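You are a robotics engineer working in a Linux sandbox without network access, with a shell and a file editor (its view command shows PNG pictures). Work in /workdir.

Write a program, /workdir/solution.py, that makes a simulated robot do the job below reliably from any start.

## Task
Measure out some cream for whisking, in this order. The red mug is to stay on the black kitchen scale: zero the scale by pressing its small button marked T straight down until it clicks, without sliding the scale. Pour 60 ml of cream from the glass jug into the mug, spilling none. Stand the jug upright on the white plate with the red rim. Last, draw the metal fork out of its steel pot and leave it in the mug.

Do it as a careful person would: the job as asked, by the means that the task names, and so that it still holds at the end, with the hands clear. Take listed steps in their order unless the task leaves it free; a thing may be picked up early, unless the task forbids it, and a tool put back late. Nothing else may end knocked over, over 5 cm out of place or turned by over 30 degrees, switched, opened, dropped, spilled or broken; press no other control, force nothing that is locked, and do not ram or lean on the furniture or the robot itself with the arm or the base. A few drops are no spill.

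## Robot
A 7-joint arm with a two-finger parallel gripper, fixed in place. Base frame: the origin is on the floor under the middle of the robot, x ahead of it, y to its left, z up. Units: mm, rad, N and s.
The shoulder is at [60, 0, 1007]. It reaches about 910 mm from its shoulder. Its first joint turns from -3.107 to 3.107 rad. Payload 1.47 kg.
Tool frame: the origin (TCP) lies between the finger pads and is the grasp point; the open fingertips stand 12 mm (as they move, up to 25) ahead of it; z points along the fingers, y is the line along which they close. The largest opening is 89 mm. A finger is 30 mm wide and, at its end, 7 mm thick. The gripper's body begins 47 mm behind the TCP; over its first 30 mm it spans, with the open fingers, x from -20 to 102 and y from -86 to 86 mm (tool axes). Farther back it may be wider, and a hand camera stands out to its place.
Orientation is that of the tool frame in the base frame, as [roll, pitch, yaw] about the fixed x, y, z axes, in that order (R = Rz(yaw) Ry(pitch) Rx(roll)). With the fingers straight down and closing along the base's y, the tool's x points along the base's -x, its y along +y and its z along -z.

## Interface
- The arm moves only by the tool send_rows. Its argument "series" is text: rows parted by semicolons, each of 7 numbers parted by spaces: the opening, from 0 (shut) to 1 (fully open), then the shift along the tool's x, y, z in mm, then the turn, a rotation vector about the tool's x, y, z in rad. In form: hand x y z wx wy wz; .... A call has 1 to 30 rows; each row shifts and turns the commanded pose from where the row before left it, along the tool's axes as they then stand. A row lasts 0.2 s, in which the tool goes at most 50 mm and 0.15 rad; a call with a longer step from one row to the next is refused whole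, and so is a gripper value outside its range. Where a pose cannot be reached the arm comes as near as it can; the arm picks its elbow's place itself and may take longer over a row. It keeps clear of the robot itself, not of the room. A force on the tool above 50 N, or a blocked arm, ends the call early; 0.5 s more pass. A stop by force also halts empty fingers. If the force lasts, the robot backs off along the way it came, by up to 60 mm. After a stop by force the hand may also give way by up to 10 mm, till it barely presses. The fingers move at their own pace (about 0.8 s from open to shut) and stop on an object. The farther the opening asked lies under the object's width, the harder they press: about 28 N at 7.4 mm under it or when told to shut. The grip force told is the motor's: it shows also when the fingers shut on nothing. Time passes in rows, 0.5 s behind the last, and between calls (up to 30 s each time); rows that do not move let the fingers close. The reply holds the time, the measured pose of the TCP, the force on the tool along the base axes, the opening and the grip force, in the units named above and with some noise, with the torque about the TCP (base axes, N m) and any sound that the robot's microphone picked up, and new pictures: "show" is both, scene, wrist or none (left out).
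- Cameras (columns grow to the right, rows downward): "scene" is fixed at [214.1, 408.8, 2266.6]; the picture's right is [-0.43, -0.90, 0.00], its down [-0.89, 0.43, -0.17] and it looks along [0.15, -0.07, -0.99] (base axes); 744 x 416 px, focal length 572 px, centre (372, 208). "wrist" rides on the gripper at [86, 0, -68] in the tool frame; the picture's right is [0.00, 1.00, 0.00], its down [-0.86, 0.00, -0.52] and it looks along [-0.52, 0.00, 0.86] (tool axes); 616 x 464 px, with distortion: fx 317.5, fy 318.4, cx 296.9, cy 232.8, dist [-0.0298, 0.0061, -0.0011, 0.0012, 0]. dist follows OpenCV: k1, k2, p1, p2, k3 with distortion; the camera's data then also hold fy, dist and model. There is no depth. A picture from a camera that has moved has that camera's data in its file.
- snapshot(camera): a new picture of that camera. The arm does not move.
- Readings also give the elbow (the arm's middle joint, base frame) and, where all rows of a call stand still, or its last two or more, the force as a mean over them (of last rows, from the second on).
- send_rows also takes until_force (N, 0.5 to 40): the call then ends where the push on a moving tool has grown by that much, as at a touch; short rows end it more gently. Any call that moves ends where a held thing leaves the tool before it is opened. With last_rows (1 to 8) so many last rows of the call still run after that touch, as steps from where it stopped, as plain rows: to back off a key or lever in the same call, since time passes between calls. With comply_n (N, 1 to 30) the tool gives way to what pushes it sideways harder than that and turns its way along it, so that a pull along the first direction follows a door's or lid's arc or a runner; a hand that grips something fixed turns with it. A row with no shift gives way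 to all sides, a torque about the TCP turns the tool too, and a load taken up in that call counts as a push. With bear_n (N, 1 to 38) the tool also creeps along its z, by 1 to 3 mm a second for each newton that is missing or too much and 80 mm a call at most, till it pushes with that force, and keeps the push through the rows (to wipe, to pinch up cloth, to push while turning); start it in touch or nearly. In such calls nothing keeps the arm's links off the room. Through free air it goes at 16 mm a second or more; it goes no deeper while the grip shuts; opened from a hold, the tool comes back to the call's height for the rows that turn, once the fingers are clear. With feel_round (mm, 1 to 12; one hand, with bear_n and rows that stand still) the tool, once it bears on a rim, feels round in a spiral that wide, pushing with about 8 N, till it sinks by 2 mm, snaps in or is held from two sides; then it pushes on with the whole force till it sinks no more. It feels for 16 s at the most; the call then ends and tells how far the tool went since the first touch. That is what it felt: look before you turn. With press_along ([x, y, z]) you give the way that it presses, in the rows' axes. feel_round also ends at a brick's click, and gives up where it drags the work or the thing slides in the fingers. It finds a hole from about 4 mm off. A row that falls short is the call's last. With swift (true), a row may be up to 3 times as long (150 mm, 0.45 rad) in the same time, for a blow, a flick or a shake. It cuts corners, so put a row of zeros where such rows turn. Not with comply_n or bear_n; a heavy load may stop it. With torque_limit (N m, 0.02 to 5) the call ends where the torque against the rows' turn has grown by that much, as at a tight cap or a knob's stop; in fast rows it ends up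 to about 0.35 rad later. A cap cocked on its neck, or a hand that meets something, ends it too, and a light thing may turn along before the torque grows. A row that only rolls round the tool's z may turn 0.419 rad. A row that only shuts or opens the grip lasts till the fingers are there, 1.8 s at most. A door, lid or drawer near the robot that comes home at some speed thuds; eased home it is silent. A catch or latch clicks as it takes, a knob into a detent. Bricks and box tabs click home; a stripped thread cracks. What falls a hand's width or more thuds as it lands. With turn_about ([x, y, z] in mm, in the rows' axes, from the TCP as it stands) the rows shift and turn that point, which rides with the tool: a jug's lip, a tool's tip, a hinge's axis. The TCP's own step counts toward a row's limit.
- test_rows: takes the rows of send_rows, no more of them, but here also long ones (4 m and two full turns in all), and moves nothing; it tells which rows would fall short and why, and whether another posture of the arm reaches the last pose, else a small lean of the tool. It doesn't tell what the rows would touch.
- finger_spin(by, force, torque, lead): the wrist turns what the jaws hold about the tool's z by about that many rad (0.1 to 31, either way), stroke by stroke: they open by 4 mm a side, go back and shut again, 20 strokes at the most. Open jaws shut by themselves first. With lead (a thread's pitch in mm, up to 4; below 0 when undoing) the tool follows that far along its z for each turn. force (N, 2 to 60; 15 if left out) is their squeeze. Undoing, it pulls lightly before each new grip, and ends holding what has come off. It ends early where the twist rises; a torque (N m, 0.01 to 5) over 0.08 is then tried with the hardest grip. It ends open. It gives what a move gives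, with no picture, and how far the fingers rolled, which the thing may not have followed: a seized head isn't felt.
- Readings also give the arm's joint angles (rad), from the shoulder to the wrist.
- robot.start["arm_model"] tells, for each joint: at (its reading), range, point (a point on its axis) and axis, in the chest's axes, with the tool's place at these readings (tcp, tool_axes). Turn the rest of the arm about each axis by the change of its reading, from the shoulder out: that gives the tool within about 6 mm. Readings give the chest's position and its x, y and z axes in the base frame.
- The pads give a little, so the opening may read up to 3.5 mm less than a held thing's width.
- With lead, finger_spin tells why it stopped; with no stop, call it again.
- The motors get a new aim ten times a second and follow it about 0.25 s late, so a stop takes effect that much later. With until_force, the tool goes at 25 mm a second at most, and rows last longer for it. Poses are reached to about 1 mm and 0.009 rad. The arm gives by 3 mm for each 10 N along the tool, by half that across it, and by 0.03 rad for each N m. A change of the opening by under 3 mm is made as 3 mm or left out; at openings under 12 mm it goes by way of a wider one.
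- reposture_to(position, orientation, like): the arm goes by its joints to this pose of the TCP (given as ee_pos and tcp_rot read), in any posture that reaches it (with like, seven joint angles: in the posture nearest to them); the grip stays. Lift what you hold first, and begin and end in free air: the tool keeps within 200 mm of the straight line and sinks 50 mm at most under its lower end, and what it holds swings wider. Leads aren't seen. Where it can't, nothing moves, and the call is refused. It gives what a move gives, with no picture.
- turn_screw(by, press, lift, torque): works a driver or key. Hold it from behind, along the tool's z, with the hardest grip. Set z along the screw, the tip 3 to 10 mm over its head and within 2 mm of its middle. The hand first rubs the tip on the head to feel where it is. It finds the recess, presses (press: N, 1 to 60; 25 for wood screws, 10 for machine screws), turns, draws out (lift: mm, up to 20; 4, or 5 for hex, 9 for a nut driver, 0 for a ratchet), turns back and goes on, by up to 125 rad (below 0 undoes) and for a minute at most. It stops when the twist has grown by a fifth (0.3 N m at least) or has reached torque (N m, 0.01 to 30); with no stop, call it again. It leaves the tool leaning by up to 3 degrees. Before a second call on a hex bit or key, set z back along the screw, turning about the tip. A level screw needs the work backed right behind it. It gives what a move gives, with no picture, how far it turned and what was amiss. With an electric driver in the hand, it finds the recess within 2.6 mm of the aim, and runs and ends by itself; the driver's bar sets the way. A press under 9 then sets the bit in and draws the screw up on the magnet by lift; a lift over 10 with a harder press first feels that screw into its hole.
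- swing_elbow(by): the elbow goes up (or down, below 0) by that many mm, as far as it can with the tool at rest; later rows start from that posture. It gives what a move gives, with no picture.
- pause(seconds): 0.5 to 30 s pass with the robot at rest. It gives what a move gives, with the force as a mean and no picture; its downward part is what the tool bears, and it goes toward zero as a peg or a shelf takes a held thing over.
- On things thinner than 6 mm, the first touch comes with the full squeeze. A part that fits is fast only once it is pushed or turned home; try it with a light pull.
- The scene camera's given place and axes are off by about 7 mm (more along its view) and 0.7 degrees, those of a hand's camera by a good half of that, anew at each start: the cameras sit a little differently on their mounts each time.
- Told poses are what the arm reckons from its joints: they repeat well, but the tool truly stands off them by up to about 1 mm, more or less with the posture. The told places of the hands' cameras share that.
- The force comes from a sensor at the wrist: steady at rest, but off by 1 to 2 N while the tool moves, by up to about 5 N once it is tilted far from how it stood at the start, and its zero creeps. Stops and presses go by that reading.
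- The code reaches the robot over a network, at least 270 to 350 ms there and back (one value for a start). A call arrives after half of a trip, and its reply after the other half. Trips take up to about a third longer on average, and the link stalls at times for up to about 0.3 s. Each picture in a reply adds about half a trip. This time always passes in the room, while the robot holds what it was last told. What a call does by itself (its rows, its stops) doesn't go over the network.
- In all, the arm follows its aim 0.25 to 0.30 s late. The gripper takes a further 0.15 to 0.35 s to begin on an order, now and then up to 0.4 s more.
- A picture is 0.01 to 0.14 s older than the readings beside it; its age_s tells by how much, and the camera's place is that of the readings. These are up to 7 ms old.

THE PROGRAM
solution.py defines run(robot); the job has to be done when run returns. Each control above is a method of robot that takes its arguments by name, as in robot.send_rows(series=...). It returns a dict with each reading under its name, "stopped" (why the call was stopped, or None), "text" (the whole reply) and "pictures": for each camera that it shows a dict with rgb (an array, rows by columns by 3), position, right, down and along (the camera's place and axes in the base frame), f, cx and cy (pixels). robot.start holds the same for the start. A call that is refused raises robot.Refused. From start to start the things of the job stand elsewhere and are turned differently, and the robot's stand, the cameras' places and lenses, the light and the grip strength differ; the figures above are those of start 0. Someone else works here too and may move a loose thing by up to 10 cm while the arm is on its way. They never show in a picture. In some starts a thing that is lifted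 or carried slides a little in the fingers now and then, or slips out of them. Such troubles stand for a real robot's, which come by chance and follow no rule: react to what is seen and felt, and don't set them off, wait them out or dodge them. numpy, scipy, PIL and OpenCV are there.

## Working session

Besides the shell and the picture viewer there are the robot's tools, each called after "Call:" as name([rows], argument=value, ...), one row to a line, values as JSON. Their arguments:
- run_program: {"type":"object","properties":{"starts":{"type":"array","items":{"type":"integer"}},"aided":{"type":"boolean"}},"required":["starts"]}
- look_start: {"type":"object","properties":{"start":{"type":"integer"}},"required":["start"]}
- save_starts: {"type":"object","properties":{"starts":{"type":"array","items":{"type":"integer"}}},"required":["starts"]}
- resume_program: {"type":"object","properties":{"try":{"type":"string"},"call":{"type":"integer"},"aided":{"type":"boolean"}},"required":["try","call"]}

Start 0 reads:
time_s: 0.0
ee_pos: [306.7, 94.0, 1300.7]
tcp_rot: [-3.142, 0.004, -3.142]
force: [0.0, 0.0, 0.0]
wrist_torque: [0.0, 0.0, 0.0]
gripper_width: 88.7
gripper_force: 0.1
joint angles: [1.225, -0.464, -0.445, 1.375, -0.237, 2.175, -2.456]
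elbow: [50.9, -90.9, 1289.8]
chest position: [-0.1, -0.0, 1007.1]
chest axes: [[1.0, -0.0002, 0.0], [0.0002, 1.0, 0.0], [0.0, 0.0, 1.0]]
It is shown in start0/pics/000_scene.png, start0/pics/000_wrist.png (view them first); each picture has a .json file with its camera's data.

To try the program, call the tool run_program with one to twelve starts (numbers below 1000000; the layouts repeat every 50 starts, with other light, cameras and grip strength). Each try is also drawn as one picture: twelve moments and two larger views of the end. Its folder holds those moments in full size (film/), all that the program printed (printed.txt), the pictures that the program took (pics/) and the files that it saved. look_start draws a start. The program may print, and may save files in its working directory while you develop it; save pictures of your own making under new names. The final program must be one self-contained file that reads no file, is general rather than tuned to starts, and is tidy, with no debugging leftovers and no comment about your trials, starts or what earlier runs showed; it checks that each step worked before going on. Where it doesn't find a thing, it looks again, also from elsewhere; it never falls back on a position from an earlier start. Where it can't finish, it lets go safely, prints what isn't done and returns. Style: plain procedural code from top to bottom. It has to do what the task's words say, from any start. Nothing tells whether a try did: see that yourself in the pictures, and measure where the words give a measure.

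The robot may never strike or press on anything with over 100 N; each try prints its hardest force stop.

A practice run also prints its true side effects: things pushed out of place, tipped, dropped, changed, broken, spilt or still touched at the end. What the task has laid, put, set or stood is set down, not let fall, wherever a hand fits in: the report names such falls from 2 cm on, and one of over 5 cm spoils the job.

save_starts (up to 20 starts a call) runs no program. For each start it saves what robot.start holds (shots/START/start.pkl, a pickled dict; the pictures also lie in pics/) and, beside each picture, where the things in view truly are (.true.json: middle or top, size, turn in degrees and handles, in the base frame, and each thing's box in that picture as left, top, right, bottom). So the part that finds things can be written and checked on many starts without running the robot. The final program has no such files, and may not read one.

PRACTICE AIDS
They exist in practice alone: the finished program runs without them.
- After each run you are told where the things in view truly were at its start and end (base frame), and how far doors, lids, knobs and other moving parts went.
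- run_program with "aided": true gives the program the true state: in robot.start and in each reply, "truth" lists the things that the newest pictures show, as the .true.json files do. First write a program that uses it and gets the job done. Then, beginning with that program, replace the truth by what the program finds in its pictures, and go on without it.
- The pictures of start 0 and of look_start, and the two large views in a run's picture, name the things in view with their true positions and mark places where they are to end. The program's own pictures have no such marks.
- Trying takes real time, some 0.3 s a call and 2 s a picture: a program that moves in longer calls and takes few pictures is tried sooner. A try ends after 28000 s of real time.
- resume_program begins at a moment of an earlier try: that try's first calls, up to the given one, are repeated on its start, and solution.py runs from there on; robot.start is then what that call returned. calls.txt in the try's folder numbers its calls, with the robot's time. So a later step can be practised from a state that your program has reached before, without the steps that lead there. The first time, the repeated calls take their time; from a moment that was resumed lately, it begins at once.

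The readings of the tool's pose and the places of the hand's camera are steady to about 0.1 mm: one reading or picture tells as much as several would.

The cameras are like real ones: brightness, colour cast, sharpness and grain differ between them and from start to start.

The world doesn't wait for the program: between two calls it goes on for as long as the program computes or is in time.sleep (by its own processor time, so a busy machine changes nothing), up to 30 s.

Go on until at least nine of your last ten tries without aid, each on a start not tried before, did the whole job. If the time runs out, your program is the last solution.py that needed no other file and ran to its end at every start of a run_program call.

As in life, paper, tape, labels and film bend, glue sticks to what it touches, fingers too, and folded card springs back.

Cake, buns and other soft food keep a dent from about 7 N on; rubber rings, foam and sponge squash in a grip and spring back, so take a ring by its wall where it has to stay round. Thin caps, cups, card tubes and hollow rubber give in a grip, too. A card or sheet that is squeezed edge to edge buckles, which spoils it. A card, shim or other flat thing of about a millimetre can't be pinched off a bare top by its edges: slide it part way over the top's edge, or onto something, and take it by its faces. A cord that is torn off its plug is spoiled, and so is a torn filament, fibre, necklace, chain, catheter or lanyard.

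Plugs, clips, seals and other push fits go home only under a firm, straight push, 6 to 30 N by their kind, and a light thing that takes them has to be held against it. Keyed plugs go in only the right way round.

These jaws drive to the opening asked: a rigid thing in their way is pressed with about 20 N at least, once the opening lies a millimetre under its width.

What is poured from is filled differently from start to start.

```bash
cd /workdir; ls -laR . | head -50; cat start0/pics/*.json; nproc; free -g; python3 -c "import sys, numpy, scipy, cv2, PIL; print(sys.version, numpy.__version__, scipy.__version__, cv2.__version__, PIL.__version__)"; pip list 2>/dev/null
```

```text
.:
total 16
drwxr-xr-x  4 agent agent 4096 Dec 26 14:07 .
drwxr-xr-x 22 root  root  4096 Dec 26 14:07 ..
drwxr-xr-x  2 agent agent 4096 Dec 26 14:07 pics
drwxr-xr-x  3 agent agent 4096 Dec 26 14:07 start0

./pics:
total 8
drwxr-xr-x 2 agent agent 4096 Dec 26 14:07 .
drwxr-xr-x 4 agent agent 4096 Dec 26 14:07 ..

./start0:
total 12
drwxr-xr-x 3 agent agent 4096 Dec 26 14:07 .
drwxr-xr-x 4 agent agent 4096 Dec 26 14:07 ..
drwxr-xr-x 2 agent agent 4096 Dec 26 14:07 pics

./start0/pics:
total 884
drwxr-xr-x 2 agent agent   4096 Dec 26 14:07 .
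drwxr-xr-x 3 agent agent   4096 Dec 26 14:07 ..
-rw-r--r-- 1 agent agent    196 Jan  1  1970 000_scene.json
-rw-r--r-- 1 agent agent 469956 Jan  1  1970 000_scene.png
-rw-r--r-- 1 agent agent    269 Jan  1  1970 000_wrist.json
-rw-r--r-- 1 agent agent 415211 Jan  1  1970 000_wrist.png
{"position": [214.1, 408.8, 2266.6], "right": [-0.4328, -0.9015, 0.0], "down": [-0.8889, 0.4268, -0.1663], "along": [0.1499, -0.072, -0.9861], "f": 571.5, "cx": 372.0, "cy": 208.0, "age_s": 0.027}{"position": [219.9, 93.8, 1367.8], "right": [0.0003, 1.0, 0.0004], "down": [0.8548, -0.0005, 0.519], "along": [0.519, 0.0001, -0.8548], "f": 317.5, "cx": 296.9, "cy": 232.8, "fy": 318.4, "dist": [-0.0298, 0.0061, -0.0011, 0.0012, 0], "model": "radial", "age_s": 0.038}2
               total        used        free      shared  buff/cache   available
Mem:               3           0           3           0           0           3
Swap:              0           0           0
3.13.15 (main, Aug  5 2026, 12:25:43) [GCC 15.3.0] 2.3.5 1.16.1 4.12.0 12.3.0
```

View /workdir/start0/pics/000_scene.png

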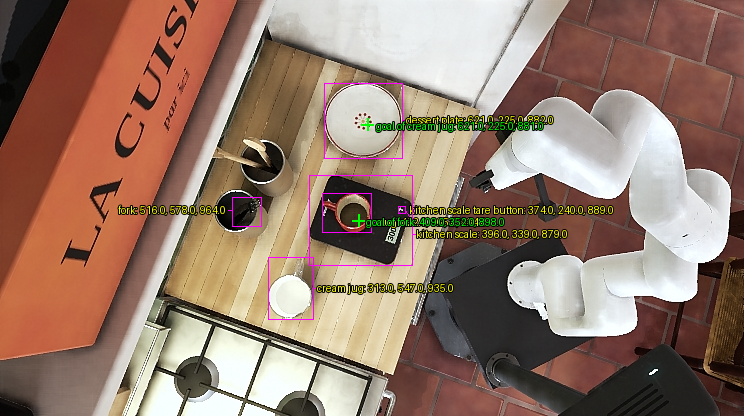

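View /workdir/start0/pics/000_wrist.png

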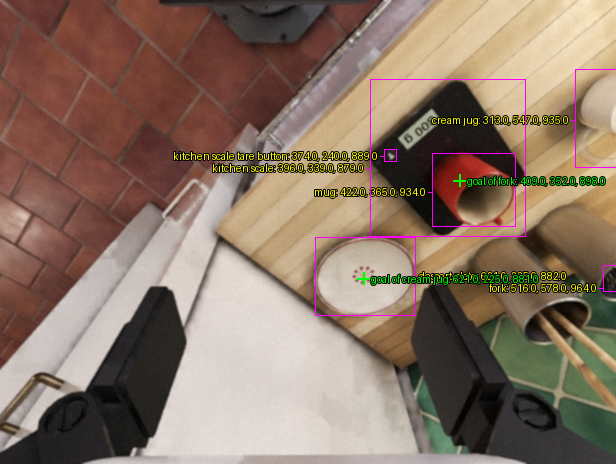

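Call:
save_starts(starts=[0,1,2,3,4,5,6,7,8,9,10,11,12,13,14,15,16,17,18,19])

```text
shots/0: start.pkl, pics/000_scene.true.json, pics/000_wrist.true.json
shots/1: start.pkl, pics/000_scene.true.json, pics/000_wrist.true.json
shots/2: start.pkl, pics/000_scene.true.json, pics/000_wrist.true.json
shots/3: start.pkl, pics/000_scene.true.json, pics/000_wrist.true.json
shots/4: start.pkl, pics/000_scene.true.json, pics/000_wrist.true.json
shots/5: start.pkl, pics/000_scene.true.json, pics/000_wrist.true.json
shots/6: start.pkl, pics/000_scene.true.json, pics/000_wrist.true.json
shots/7: start.pkl, pics/000_scene.true.json, pics/000_wrist.true.json
shots/8: start.pkl, pics/000_scene.true.json, pics/000_wrist.true.json
shots/9: start.pkl, pics/000_scene.true.json, pics/000_wrist.true.json
shots/10: start.pkl, pics/000_scene.true.json, pics/000_wrist.true.json
shots/11: start.pkl, pics/000_scene.true.json, pics/000_wrist.true.json
shots/12: start.pkl, pics/000_scene.true.json, pics/000_wrist.true.json
shots/13: start.pkl, pics/000_scene.true.json, pics/000_wrist.true.json
shots/14: start.pkl, pics/000_scene.true.json, pics/000_wrist.true.json
shots/15: start.pkl, pics/000_scene.true.json, pics/000_wrist.true.json
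shots/16: start.pkl, pics/000_scene.true.json, pics/000_wrist.true.json
shots/17: start.pkl, pics/000_scene.true.json, pics/000_wrist.true.json
shots/18: start.pkl, pics/000_scene.true.json, pics/000_wrist.true.json
shots/19: start.pkl, pics/000_scene.true.json, pics/000_wrist.true.json
```

```bash
cd /workdir; ls shots/0 shots/0/pics; cat shots/0/pics/000_scene.true.json; echo; cat shots/0/pics/000_wrist.true.json; echo; python3 -c "
import pickle
d=pickle.load(open('shots/0/start.pkl','rb'))
for k,v in d.items():
    if k=='pictures':
        for c,p in v.items():
            print(c,{a:(b if a!='rgb' else b.shape) for a,b in p.items()})
    else: print(k,':',v)
"
```

```text
shots/0:
pics
start.pkl

shots/0/pics:
000_scene.json
000_scene.png
000_scene.true.json
000_wrist.json
000_wrist.png
000_wrist.true.json
{"time_s": 0.0, "things": [{"name": "kitchen scale tare button", "centre": [374.0, 240.0, 889.0], "handles": [[374.0, 240.0, 891.0]], "moves": "slides", "axis": [0.0, 0.0, -1.0], "now": -0.0, "shut_open": [0.0, 2.0], "box": [398, 206, 405, 213]}, {"name": "cream jug", "centre": [313.0, 547.0, 935.0], "size": [141.0, 96.0, 130.0], "yaw": -37.0, "tilt": 0, "foot_top_z": [870.0, 1000.0], "box": [268, 257, 313, 319]}, {"name": "mug", "centre": [422.0, 365.0, 934.0], "size": [120.0, 78.0, 92.0], "yaw": 45.0, "tilt": 0, "foot_top_z": [888.0, 980.0], "box": [322, 193, 371, 232]}, {"name": "dessert plate", "centre": [621.0, 225.0, 882.0], "size": [196.0, 186.0, 25.0], "yaw": -1.0, "tilt": 0, "foot_top_z": [870.0, 895.0], "box": [324, 83, 402, 158]}, {"name": "fork", "centre": [516.0, 578.0, 964.0], "size": [195.0, 24.0, 6.0], "yaw": -101.0, "tilt": 118, "foot_top_z": [877.0, 1052.0], "box": [232, 197, 261, 226]}, {"name": "kitchen scale", "centre": [396.0, 339.0, 879.0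], "size": [170.0, 220.0, 18.0], "yaw": -45.0, "tilt": 0, "foot_top_z": [870.0, 888.0], "box": [309, 175, 412, 265]}]}
{"time_s": 0.0, "things": [{"name": "kitchen scale tare button", "centre": [374.0, 240.0, 889.0], "handles": [[374.0, 240.0, 891.0]], "moves": "slides", "axis": [0.0, 0.0, -1.0], "now": -0.0, "shut_open": [0.0, 2.0], "box": [384, 149, 396, 161]}, {"name": "cream jug", "centre": [313.0, 547.0, 935.0], "size": [141.0, 96.0, 130.0], "yaw": -37.0, "tilt": 0, "foot_top_z": [870.0, 1000.0], "box": [575, 69, 621, 167]}, {"name": "mug", "centre": [422.0, 365.0, 934.0], "size": [120.0, 78.0, 92.0], "yaw": 45.0, "tilt": 0, "foot_top_z": [888.0, 980.0], "box": [432, 153, 515, 226]}, {"name": "dessert plate", "centre": [621.0, 225.0, 882.0], "size": [196.0, 186.0, 25.0], "yaw": -1.0, "tilt": 0, "foot_top_z": [870.0, 895.0], "box": [315, 237, 415, 315]}, {"name": "fork", "centre": [516.0, 578.0, 964.0], "size": [195.0, 24.0, 6.0], "yaw": -101.0, "tilt": 118, "foot_top_z": [877.0, 1052.0], "box": [603, 265, 620, 291]}, {"name": "kitchen scale", "centre": [396.0, 339.0, 879.0], "size": [170.0, 220.0, 18.0], "yaw": -45.0, "tilt": 0, "foot_top_z": [870.0, 888.0], "box": [370, 79, 525, 236]}]}
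stopped : None
text : time_s: 0.0
ee_pos: [306.7, 94.0, 1300.7]
tcp_rot: [-3.142, 0.004, -3.142]
force: [0.0, 0.0, 0.0]
wrist_torque: [0.0, 0.0, 0.0]
gripper_width: 88.7
gripper_force: 0.1
joint angles: [1.225, -0.464, -0.445, 1.375, -0.237, 2.175, -2.456]
elbow: [50.9, -90.9, 1289.8]
chest position: [-0.1, -0.0, 1007.1]
chest axes: [[1.0, -0.0002, 0.0], [0.0002, 1.0, 0.0], [0.0, 0.0, 1.0]]
time_s : 0.0
ee_pos : [306.7, 94.0, 1300.7]
tcp_rot : [-3.142, 0.004, -3.142]
force : [0.0, 0.0, 0.0]
wrist_torque : [0.0, 0.0, 0.0]
gripper_width : 88.7
gripper_force : 0.1
joint angles : [1.225, -0.464, -0.445, 1.375, -0.237, 2.175, -2.456]
elbow : [50.9, -90.9, 1289.8]
chest position : [-0.1, -0.0, 1007.1]
chest axes : [[1.0, -0.0002, 0.0], [0.0002, 1.0, 0.0], [0.0, 0.0, 1.0]]
scene {'position': array([ 214.1,  408.8, 2266.6]), 'right': array([-0.4328, -0.9015,  0.    ]), 'down': array([-0.8889,  0.4268, -0.1663]), 'along': array([ 0.1499, -0.072 , -0.9861]), 'f': 571.5, 'cx': 372.0, 'cy': 208.0, 'age_s': 0.027, 'rgb': (416, 744, 3)}
wrist {'position': array([ 219.9,   93.8, 1367.8]), 'right': array([3.e-04, 1.e+00, 4.e-04]), 'down': array([ 8.548e-01, -5.000e-04,  5.190e-01]), 'along': array([ 5.190e-01,  1.000e-04, -8.548e-01]), 'f': 317.5, 'cx': 296.9, 'cy': 232.8, 'fy': 318.4, 'dist': array([-0.0298,  0.0061, -0.0011,  0.0012,  0.    ]), 'model': 'radial', 'age_s': 0.038, 'rgb': (464, 616, 3)}
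arm_model : {'at': [1.22609, -0.46496, -0.44419, 1.37619, -0.23824, 2.17485, -2.45515], 'range': [[-3.05433, 3.05433], [-2.02458, 2.05949], [-3.05433, 3.05433], [-0.05236, 3.15905], [-3.05433, 3.05433], [-1.65806, 3.10669], [-3.05433, 3.05433]], 'point': [[60.0, 0.0, 0.0], [60.0, 0.0, 0.0], [15.6, -123.7, 261.9], [51.2, -91.4, 283.1], [247.0, 45.8, 540.3], [247.0, 45.8, 540.3], [306.1, 94.0, 443.5]], 'axis': [[0.0, 0.0, 1.0], [-0.9412, 0.338, 0.0], [-0.1515, -0.422, 0.8938], [-0.72, 0.6667, 0.1927], [0.6351, 0.5211, 0.5702], [-0.6337, 0.7736, -0.0011], [0.0028, 0.0008, -1.0]], 'slides': [False, False, False, False, False, False, False], 'tcp': [306.5, 94.1, 293.7], 'tool_axes': [[-1.0, 0.0001, -0.0028], [0.0001, 1.0, 0.0008], [0.0028, 0.0008, -1.0]]}
```

```bash
cd /workdir; mkdir -p tmp; cat > mont.py <<'E'
import sys, cv2, numpy as np
def mont(files, cols, out, scale=1.0, labels=None):
    ims=[cv2.imread(f) if isinstance(f,str) else f for f in files]
    ims=[cv2.resize(i,None,fx=scale,fy=scale,interpolation=cv2.INTER_AREA if scale<1 else cv2.INTER_CUBIC) for i in ims]
    h=max(i.shape[0] for i in ims); w=max(i.shape[1] for i in ims)
    rows=(len(ims)+cols-1)//cols
    M=np.zeros((rows*h,cols*w,3),np.uint8)
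    for k,i in enumerate(ims):
        r,c=divmod(k,cols); M[r*h:r*h+i.shape[0],c*w:c*w+i.shape[1]]=i
        if labels: cv2.putText(M,str(labels[k]),(c*w+4,r*h+18),0,0.6,(0,255,0),2)
    cv2.imwrite(out,M)
if __name__=='__main__':
    mont(sys.argv[4:],int(sys.argv[2]),sys.argv[1],float(sys.argv[3]),[f.split('/')[-1][:12] for f in sys.argv[4:]])
E
python3 -c "
from mont import mont
mont([f'shots/{i}/pics/000_scene.png' for i in range(1,10)],3,'tmp/a.png',0.9,list(range(1,10)))
mont([f'shots/{i}/pics/000_wrist.png' for i in range(1,10)],3,'tmp/b.png',0.9,list(range(1,10)))
"
```

```text
(no output)
```

View /workdir/tmp/a.png

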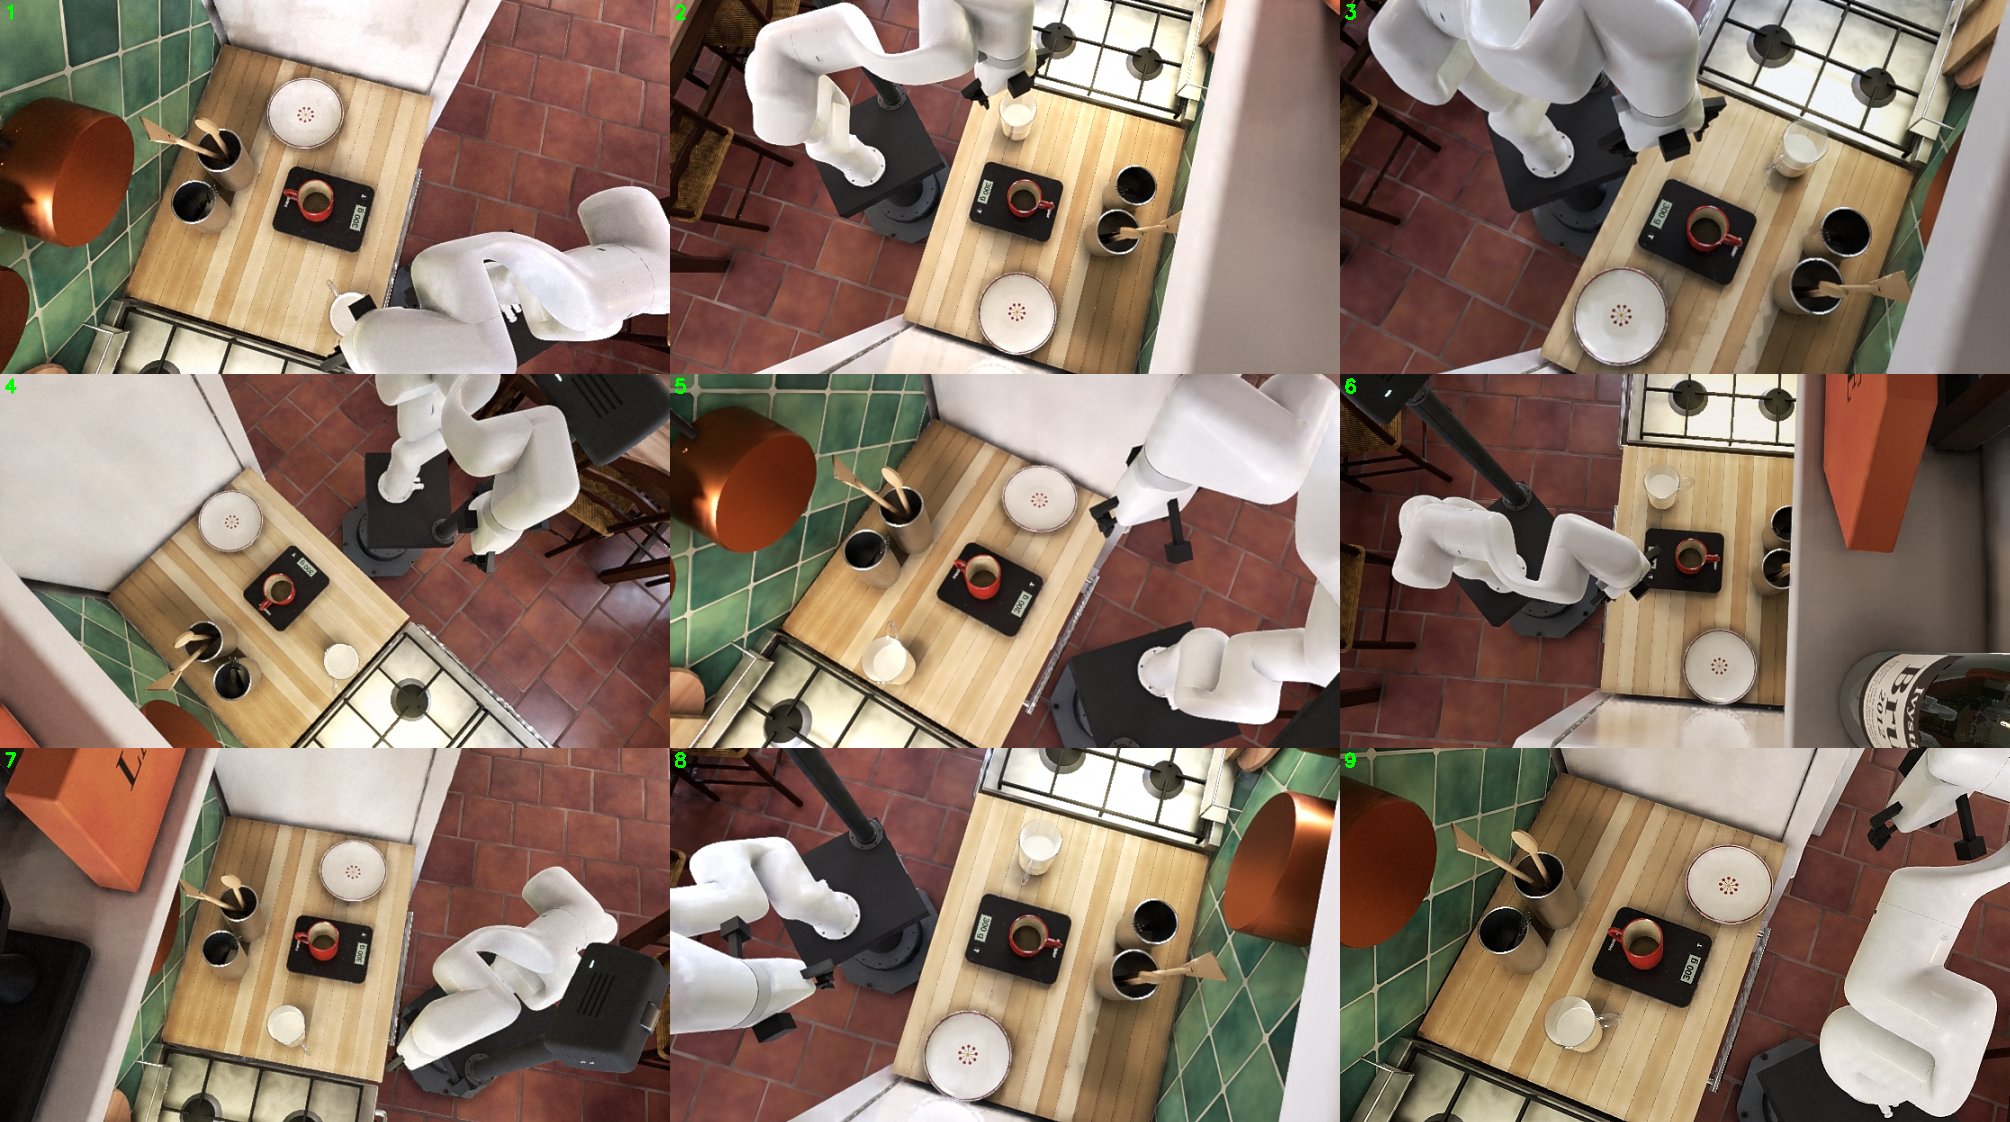

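View /workdir/tmp/b.png

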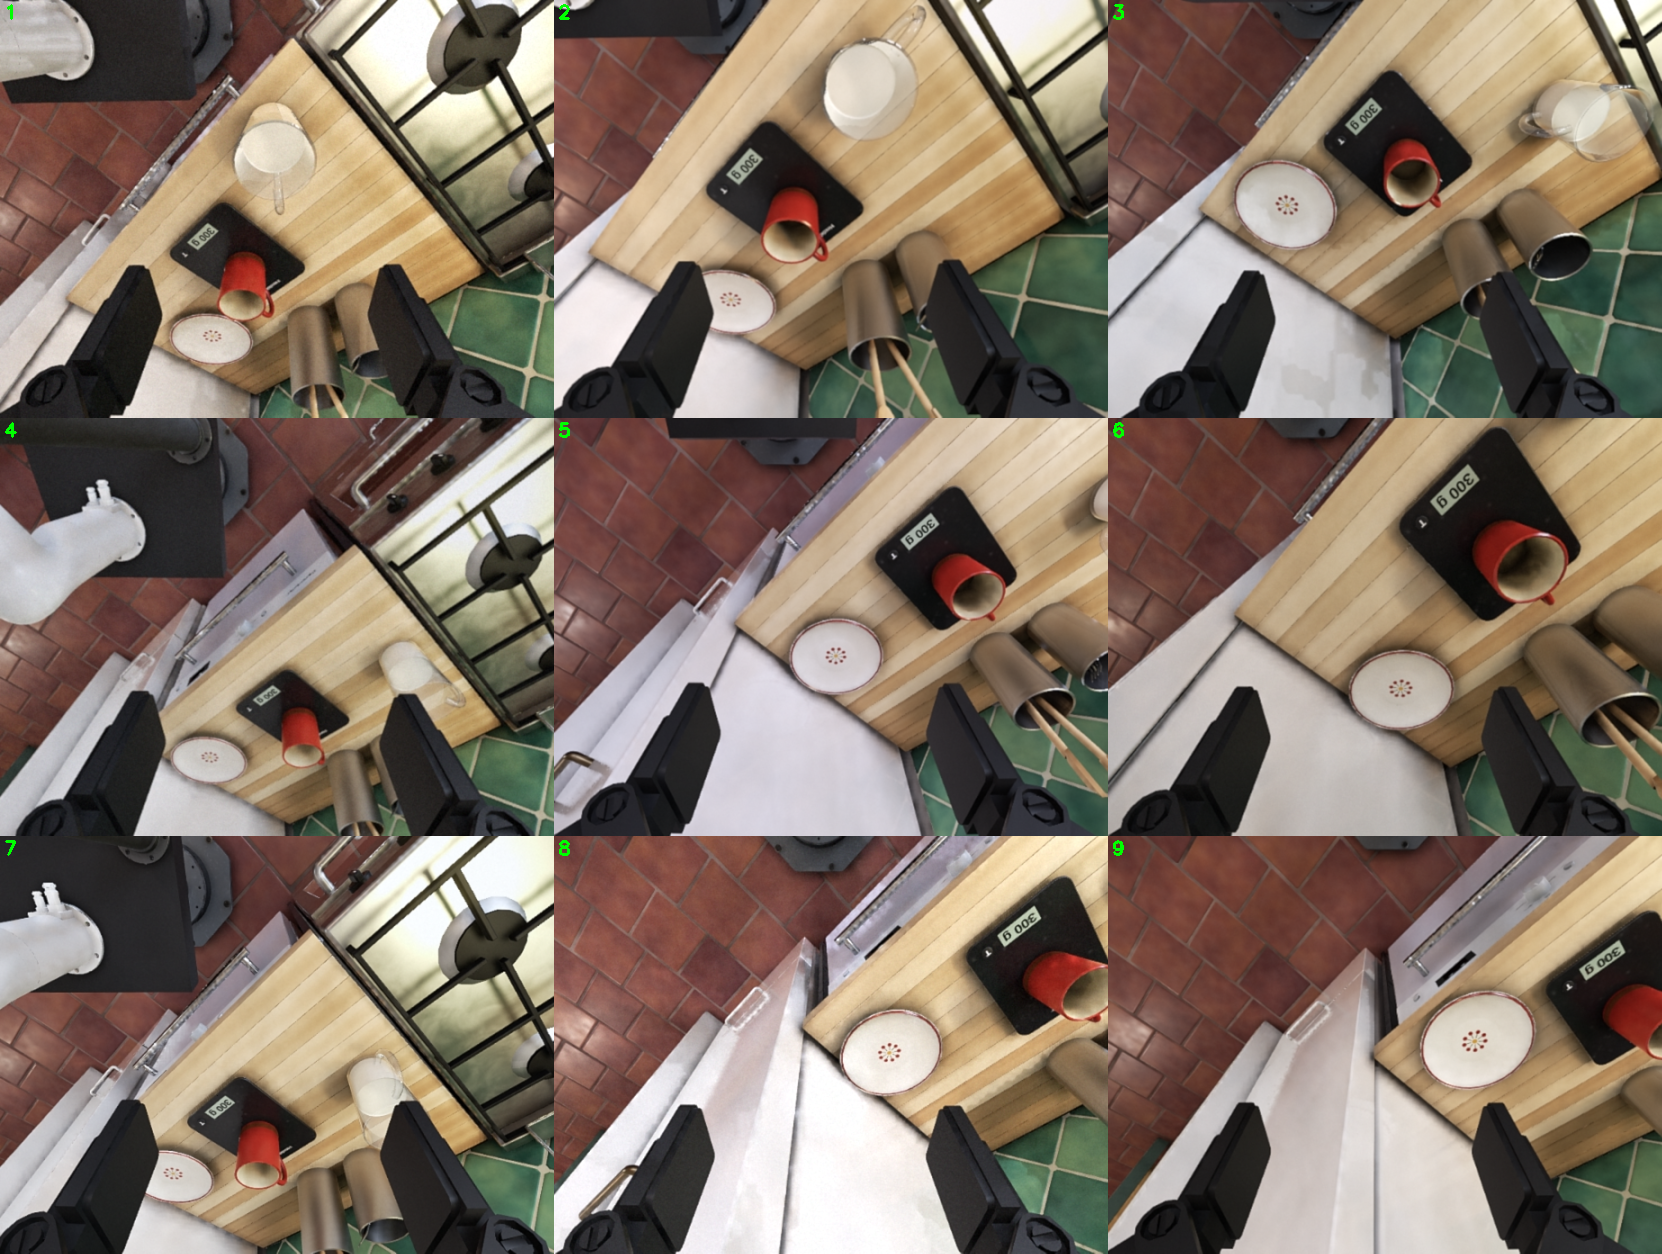

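```bash
cd /workdir; cat > tab.py <<'E'
import json,pickle,numpy as np,sys,glob,os
for i in sorted(int(x) for x in os.listdir('shots')):
    T={}
    for c in ('scene','wrist'):
        for t in json.load(open(f'shots/{i}/pics/000_{c}.true.json'))['things']: T[t['name']]=t
    d=pickle.load(open(f'shots/{i}/start.pkl','rb'))
    print(i,'ee',d['ee_pos'],d['tcp_rot'],'chest',d['chest position'], 'J',d['joint angles'])
    for n,t in T.items():
        print('    ',n,t['centre'],t.get('size'),t.get('yaw'),t.get('tilt'),t.get('foot_top_z'))
E
python3 tab.py | head -90
```

```text
0 ee [306.7, 94.0, 1300.7] [-3.142, 0.004, -3.142] chest [-0.1, -0.0, 1007.1] J [1.225, -0.464, -0.445, 1.375, -0.237, 2.175, -2.456]
     kitchen scale tare button [374.0, 240.0, 889.0] None None None None
     cream jug [313.0, 547.0, 935.0] [141.0, 96.0, 130.0] -37.0 0 [870.0, 1000.0]
     mug [422.0, 365.0, 934.0] [120.0, 78.0, 92.0] 45.0 0 [888.0, 980.0]
     dessert plate [621.0, 225.0, 882.0] [196.0, 186.0, 25.0] -1.0 0 [870.0, 895.0]
     fork [516.0, 578.0, 964.0] [195.0, 24.0, 6.0] -101.0 118 [877.0, 1052.0]
     kitchen scale [396.0, 339.0, 879.0] [170.0, 220.0, 18.0] -45.0 0 [870.0, 888.0]
1 ee [151.4, 361.5, 1230.9] [-3.141, 0.0, 3.14] chest [-0.1, 0.2, 1006.7] J [1.302, -0.206, 0.017, 1.484, 0.003, 1.864, -1.82]
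     kitchen scale tare button [409.0, 204.0, 889.0] None None None None
     cream jug [207.0, 372.0, 935.0] [141.0, 96.0, 130.0] 6.0 0 [870.0, 1000.0]
     mug [458.0, 330.0, 934.0] [120.0, 78.0, 92.0] 45.0 0 [888.0, 980.0]
     dessert plate [674.0, 225.0, 882.0] [196.0, 186.0, 25.0] -134.0 0 [870.0, 895.0]
     fork [551.0, 543.0, 964.0] [195.0, 24.0, 6.0] -101.0 118 [877.0, 1052.0]
     kitchen scale [431.0, 304.0, 879.0] [170.0, 220.0, 18.0] -45.0 0 [870.0, 888.0]
2 ee [246.6, 391.6, 1227.9] [3.14, -0.002, -3.141] chest [-0.1, 0.0, 1006.9] J [1.105, 0.002, 0.021, 1.271, 0.002, 1.869, -2.016]
     kitchen scale tare button [374.0, 240.0, 889.0] None None None None
     cream jug [192.0, 456.0, 935.0] [141.0, 96.0, 130.0] 145.0 0 [870.0, 1000.0]
     mug [422.0, 365.0, 934.0] [120.0, 78.0, 92.0] 45.0 0 [888.0, 980.0]
     dessert plate [644.0, 204.0, 882.0] [196.0, 186.0, 25.0] -27.0 0 [870.0, 895.0]
     fork [516.0, 578.0, 964.0] [195.0, 24.0, 6.0] -101.0 118 [877.0, 1052.0]
     kitchen scale [396.0, 339.0, 879.0] [170.0, 220.0, 18.0] -45.0 0 [870.0, 888.0]
     wooden spoon [597.0, 478.0, 1028.0] [300.0, 46.0, 12.0] -16.0 90 [878.0, 1177.0]
     wooden spatula [603.0, 518.0, 1029.0] [330.0, 56.0, 12.0] 65.0 66 [874.0, 1185.0]
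     utensil pot [516.0, 587.0, 945.0] [96.0, 92.0, 150.0] -45.0 0 [870.0, 1020.0]
3 ee [317.2, 229.2, 1287.9] [3.14, 0.0, -3.14] chest [-0.0, -0.0, 1007.0] J [0.794, -0.168, -0.052, 1.246, -0.009, 2.061, -2.405]
     kitchen scale tare button [374.0, 169.0, 889.0] None None None None
     cream jug [323.0, 505.0, 935.0] [141.0, 96.0, 130.0] -79.0 0 [870.0, 1000.0]
     mug [422.0, 295.0, 934.0] [120.0, 78.0, 92.0] 45.0 0 [888.0, 980.0]
     dessert plate [506.0, 56.0, 882.0] [196.0, 186.0, 25.0] 58.0 0 [870.0, 895.0]
     fork [516.0, 508.0, 964.0] [195.0, 24.0, 6.0] -101.0 118 [877.0, 1052.0]
     kitchen scale [396.0, 269.0, 879.0] [170.0, 220.0, 18.0] -45.0 0 [870.0, 888.0]
     wooden spoon [597.0, 407.0, 1028.0] [300.0, 46.0, 12.0] -16.0 90 [878.0, 1177.0]
     copper saucepan [544.0, 615.0, 1422.0] [442.0, 210.0, 114.0] -135.0 86 [1197.0, 1647.0]
     wooden spatula [603.0, 447.0, 1029.0] [330.0, 56.0, 12.0] 65.0 66 [874.0, 1185.0]
4 ee [18.8, 320.0, 1269.5] [-3.141, -0.001, 3.14] chest [-0.0, -0.2, 1007.2] J [2.124, -0.304, -0.293, 1.424, -0.093, 2.007, -1.337]
     kitchen scale tare button [409.0, 275.0, 889.0] None None None None
     cream jug [282.0, 603.0, 935.0] [141.0, 96.0, 130.0] 75.0 0 [870.0, 1000.0]
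     mug [458.0, 401.0, 934.0] [120.0, 78.0, 92.0] 45.0 0 [888.0, 980.0]
     dessert plate [603.0, 166.0, 882.0] [196.0, 186.0, 25.0] 167.0 0 [870.0, 895.0]
     fork [551.0, 613.0, 964.0] [195.0, 24.0, 6.0] -101.0 118 [877.0, 1052.0]
     kitchen scale [431.0, 375.0, 879.0] [170.0, 220.0, 18.0] -45.0 0 [870.0, 888.0]
5 ee [281.0, 153.7, 1297.6] [3.14, 0.0, 3.141] chest [0.1, 0.0, 1007.1] J [0.965, -0.386, -0.204, 1.391, -0.089, 2.128, -2.414]
     kitchen scale tare button [339.0, 275.0, 889.0] None None None None
     cream jug [262.0, 625.0, 935.0] [141.0, 96.0, 130.0] -15.0 0 [870.0, 1000.0]
     mug [387.0, 401.0, 934.0] [120.0, 78.0, 92.0] 45.0 0 [888.0, 980.0]
     dessert plate [559.0, 184.0, 882.0] [196.0, 186.0, 25.0] 161.0 0 [870.0, 895.0]
     fork [480.0, 613.0, 964.0] [195.0, 24.0, 6.0] -101.0 118 [877.0, 1052.0]
     kitchen scale [361.0, 375.0, 879.0] [170.0, 220.0, 18.0] -45.0 0 [870.0, 888.0]
6 ee [389.5, 249.9, 1218.7] [3.142, 0.0, -3.141] chest [-0.1, -0.1, 1007.0] J [0.691, -0.089, -0.038, 1.403, -0.003, 1.827, -2.489]
     kitchen scale tare button [374.0, 310.0, 889.0] None None None None
     cream jug [226.0, 508.0, 935.0] [141.0, 96.0, 130.0] 58.0 0 [870.0, 1000.0]
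     mug [422.0, 436.0, 934.0] [120.0, 78.0, 92.0] 45.0 0 [888.0, 980.0]
     dessert plate [676.0, 295.0, 882.0] [196.0, 186.0, 25.0] 57.0 0 [870.0, 895.0]
     fork [516.0, 649.0, 964.0] [195.0, 24.0, 6.0] -101.0 118 [877.0, 1052.0]
     kitchen scale [396.0, 410.0, 879.0] [170.0, 220.0, 18.0] -45.0 0 [870.0, 888.0]
     wooden spoon [597.0, 548.0, 1028.0] [300.0, 46.0, 12.0] -16.0 90 [878.0, 1177.0]
     wooden spatula [603.0, 589.0, 1029.0] [330.0, 56.0, 12.0] 65.0 66 [874.0, 1185.0]
7 ee [39.7, 369.3, 1222.7] [-3.142, 0.0, 3.141] chest [0.2, 0.0, 1007.2] J [1.56, -0.23, 0.051, 1.534, 0.012, 1.84, -1.527]
     kitchen scale tare button [374.0, 240.0, 889.0] None None None None
     cream jug [246.0, 552.0, 935.0] [141.0, 96.0, 130.0] -175.0 0 [870.0, 1000.0]
     mug [422.0, 366.0, 934.0] [120.0, 78.0, 92.0] 45.0 0 [888.0, 980.0]
     dessert plate [554.0, 149.0, 882.0] [196.0, 186.0, 25.0] 59.0 0 [870.0, 895.0]
     fork [516.0, 578.0, 964.0] [195.0, 24.0, 6.0] -101.0 118 [877.0, 1052.0]
     kitchen scale [396.0, 339.0, 879.0] [170.0, 220.0, 18.0] -45.0 0 [870.0, 888.0]
8 ee [319.8, 11.4, 1284.8] [-3.141, 0.002, -3.141] chest [0.1, 0.1, 1007.0] J [1.627, -0.757, -0.569, 1.428, -0.529, 2.314, -2.327]
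     kitchen scale tare button [339.0, 275.0, 889.0] None None None None
     cream jug [223.0, 490.0, 935.0] [141.0, 96.0, 130.0] -53.0 0 [870.0, 1000.0]
     mug [387.0, 401.0, 934.0] [120.0, 78.0, 92.0] 45.0 0 [888.0, 980.0]
     dessert plate [535.0, 146.0, 882.0] [196.0, 186.0, 25.0] 26.0 0 [870.0, 895.0]
     fork [480.0, 613.0, 964.0] [195.0, 24.0, 6.0] -101.0 118 [877.0, 1052.0]
     kitchen scale [361.0, 375.0, 879.0] [170.0, 220.0, 18.0] -45.0 0 [870.0, 888.0]
9 ee [387.3, -59.9, 1237.1] [3.142, 0.0, -3.142] chest [0.1, -0.1, 1006.9] J [-1.749, -0.721, 0.768, 1.52, 0.562, 2.108, 2.332]
     kitchen scale tare button [445.0, 240.0, 889.0] None None None None
     cream jug [373.0, 512.0, 935.0] [141.0, 96.0, 130.0] -103.0 0 [870.0, 1000.0]
     mug [493.0, 366.0, 934.0] [120.0, 78.0, 92.0] 45.0 0 [888.0, 980.0]
     dessert plate [550.0, 117.0, 882.0] [196.0, 186.0, 25.0] 53.0 0 [870.0, 895.0]
     fork [586.0, 578.0, 964.0] [195.0, 24.0, 6.0] -101.0 118 [877.0, 1052.0]
     kitchen scale [467.0, 339.0, 879.0] [170.0, 220.0, 18.0] -45.0 0 [870.0, 888.0]
10 ee [255.3, 293.9, 1250.0] [3.142, 0.0, -3.141] chest [0.0, 0.2, 1006.9] J [0.972, -0.232, 0.009, 1.445, 0.002, 1.929, -2.159]
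     kitchen scale tare button [374.0, 240.0, 889.0] None None None None
     cream jug [240.0, 513.0, 935.0] [141.0, 96.0, 130.0] 153.0 0 [870.0, 1000.0]
     mug [422.0, 365.0, 934.0] [120.0, 78.0, 92.0] 45.0 0 [888.0, 980.0]
     dessert plate [523.0, 66.0, 882.0] [196.0, 186.0, 25.0] 22.0 0 [870.0, 895.0]
     fork [516.0, 578.0, 964.0] [195.0, 24.0, 6.0] -101.0 118 [877.0, 1052.0]
     kitchen scale [396.0, 339.0, 879.0] [170.0, 220.0, 18.0] -45.0 0 [870.0, 888.0]
     wooden spoon [597.0, 478.0, 1028.0] [300.0, 46.0, 12.0] -16.0 90 [878.0, 1177.0]
11 ee [320.8, -2.5, 1308.2] [3.141, 0.002, 3.14] chest [0.0, -0.1, 1006.9] J [1.518, -0.646, -0.597, 1.295, -0.492, 2.34, -2.475]
     kitchen scale tare button [374.0, 240.0, 889.0] None None None None
     cream jug [223.0, 482.0, 935.0] [141.0, 96.0, 130.0] -76.0 0 [870.0, 1000.0]
     mug [422.0, 366.0, 934.0] [120.0, 78.0, 92.0] 45.0 0 [888.0, 980.0]
```

Call:
save_starts(starts=[20,21,22,23,24,25,26,27,28,29,30,31,32,33,34,35,36,37,38,39])

```text
shots/20: start.pkl, pics/000_scene.true.json, pics/000_wrist.true.json
shots/21: start.pkl, pics/000_scene.true.json, pics/000_wrist.true.json
shots/22: start.pkl, pics/000_scene.true.json, pics/000_wrist.true.json
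shots/23: start.pkl, pics/000_scene.true.json, pics/000_wrist.true.json
shots/24: start.pkl, pics/000_scene.true.json, pics/000_wrist.true.json
shots/25: start.pkl, pics/000_scene.true.json, pics/000_wrist.true.json
shots/26: start.pkl, pics/000_scene.true.json, pics/000_wrist.true.json
shots/27: start.pkl, pics/000_scene.true.json, pics/000_wrist.true.json
shots/28: start.pkl, pics/000_scene.true.json, pics/000_wrist.true.json
shots/29: start.pkl, pics/000_scene.true.json, pics/000_wrist.true.json
shots/30: start.pkl, pics/000_scene.true.json, pics/000_wrist.true.json
shots/31: start.pkl, pics/000_scene.true.json, pics/000_wrist.true.json
shots/32: start.pkl, pics/000_scene.true.json, pics/000_wrist.true.json
shots/33: start.pkl, pics/000_scene.true.json, pics/000_wrist.true.json
shots/34: start.pkl, pics/000_scene.true.json, pics/000_wrist.true.json
shots/35: start.pkl, pics/000_scene.true.json, pics/000_wrist.true.json
shots/36: start.pkl, pics/000_scene.true.json, pics/000_wrist.true.json
shots/37: start.pkl, pics/000_scene.true.json, pics/000_wrist.true.json
shots/38: start.pkl, pics/000_scene.true.json, pics/000_wrist.true.json
shots/39: start.pkl, pics/000_scene.true.json, pics/000_wrist.true.json
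```

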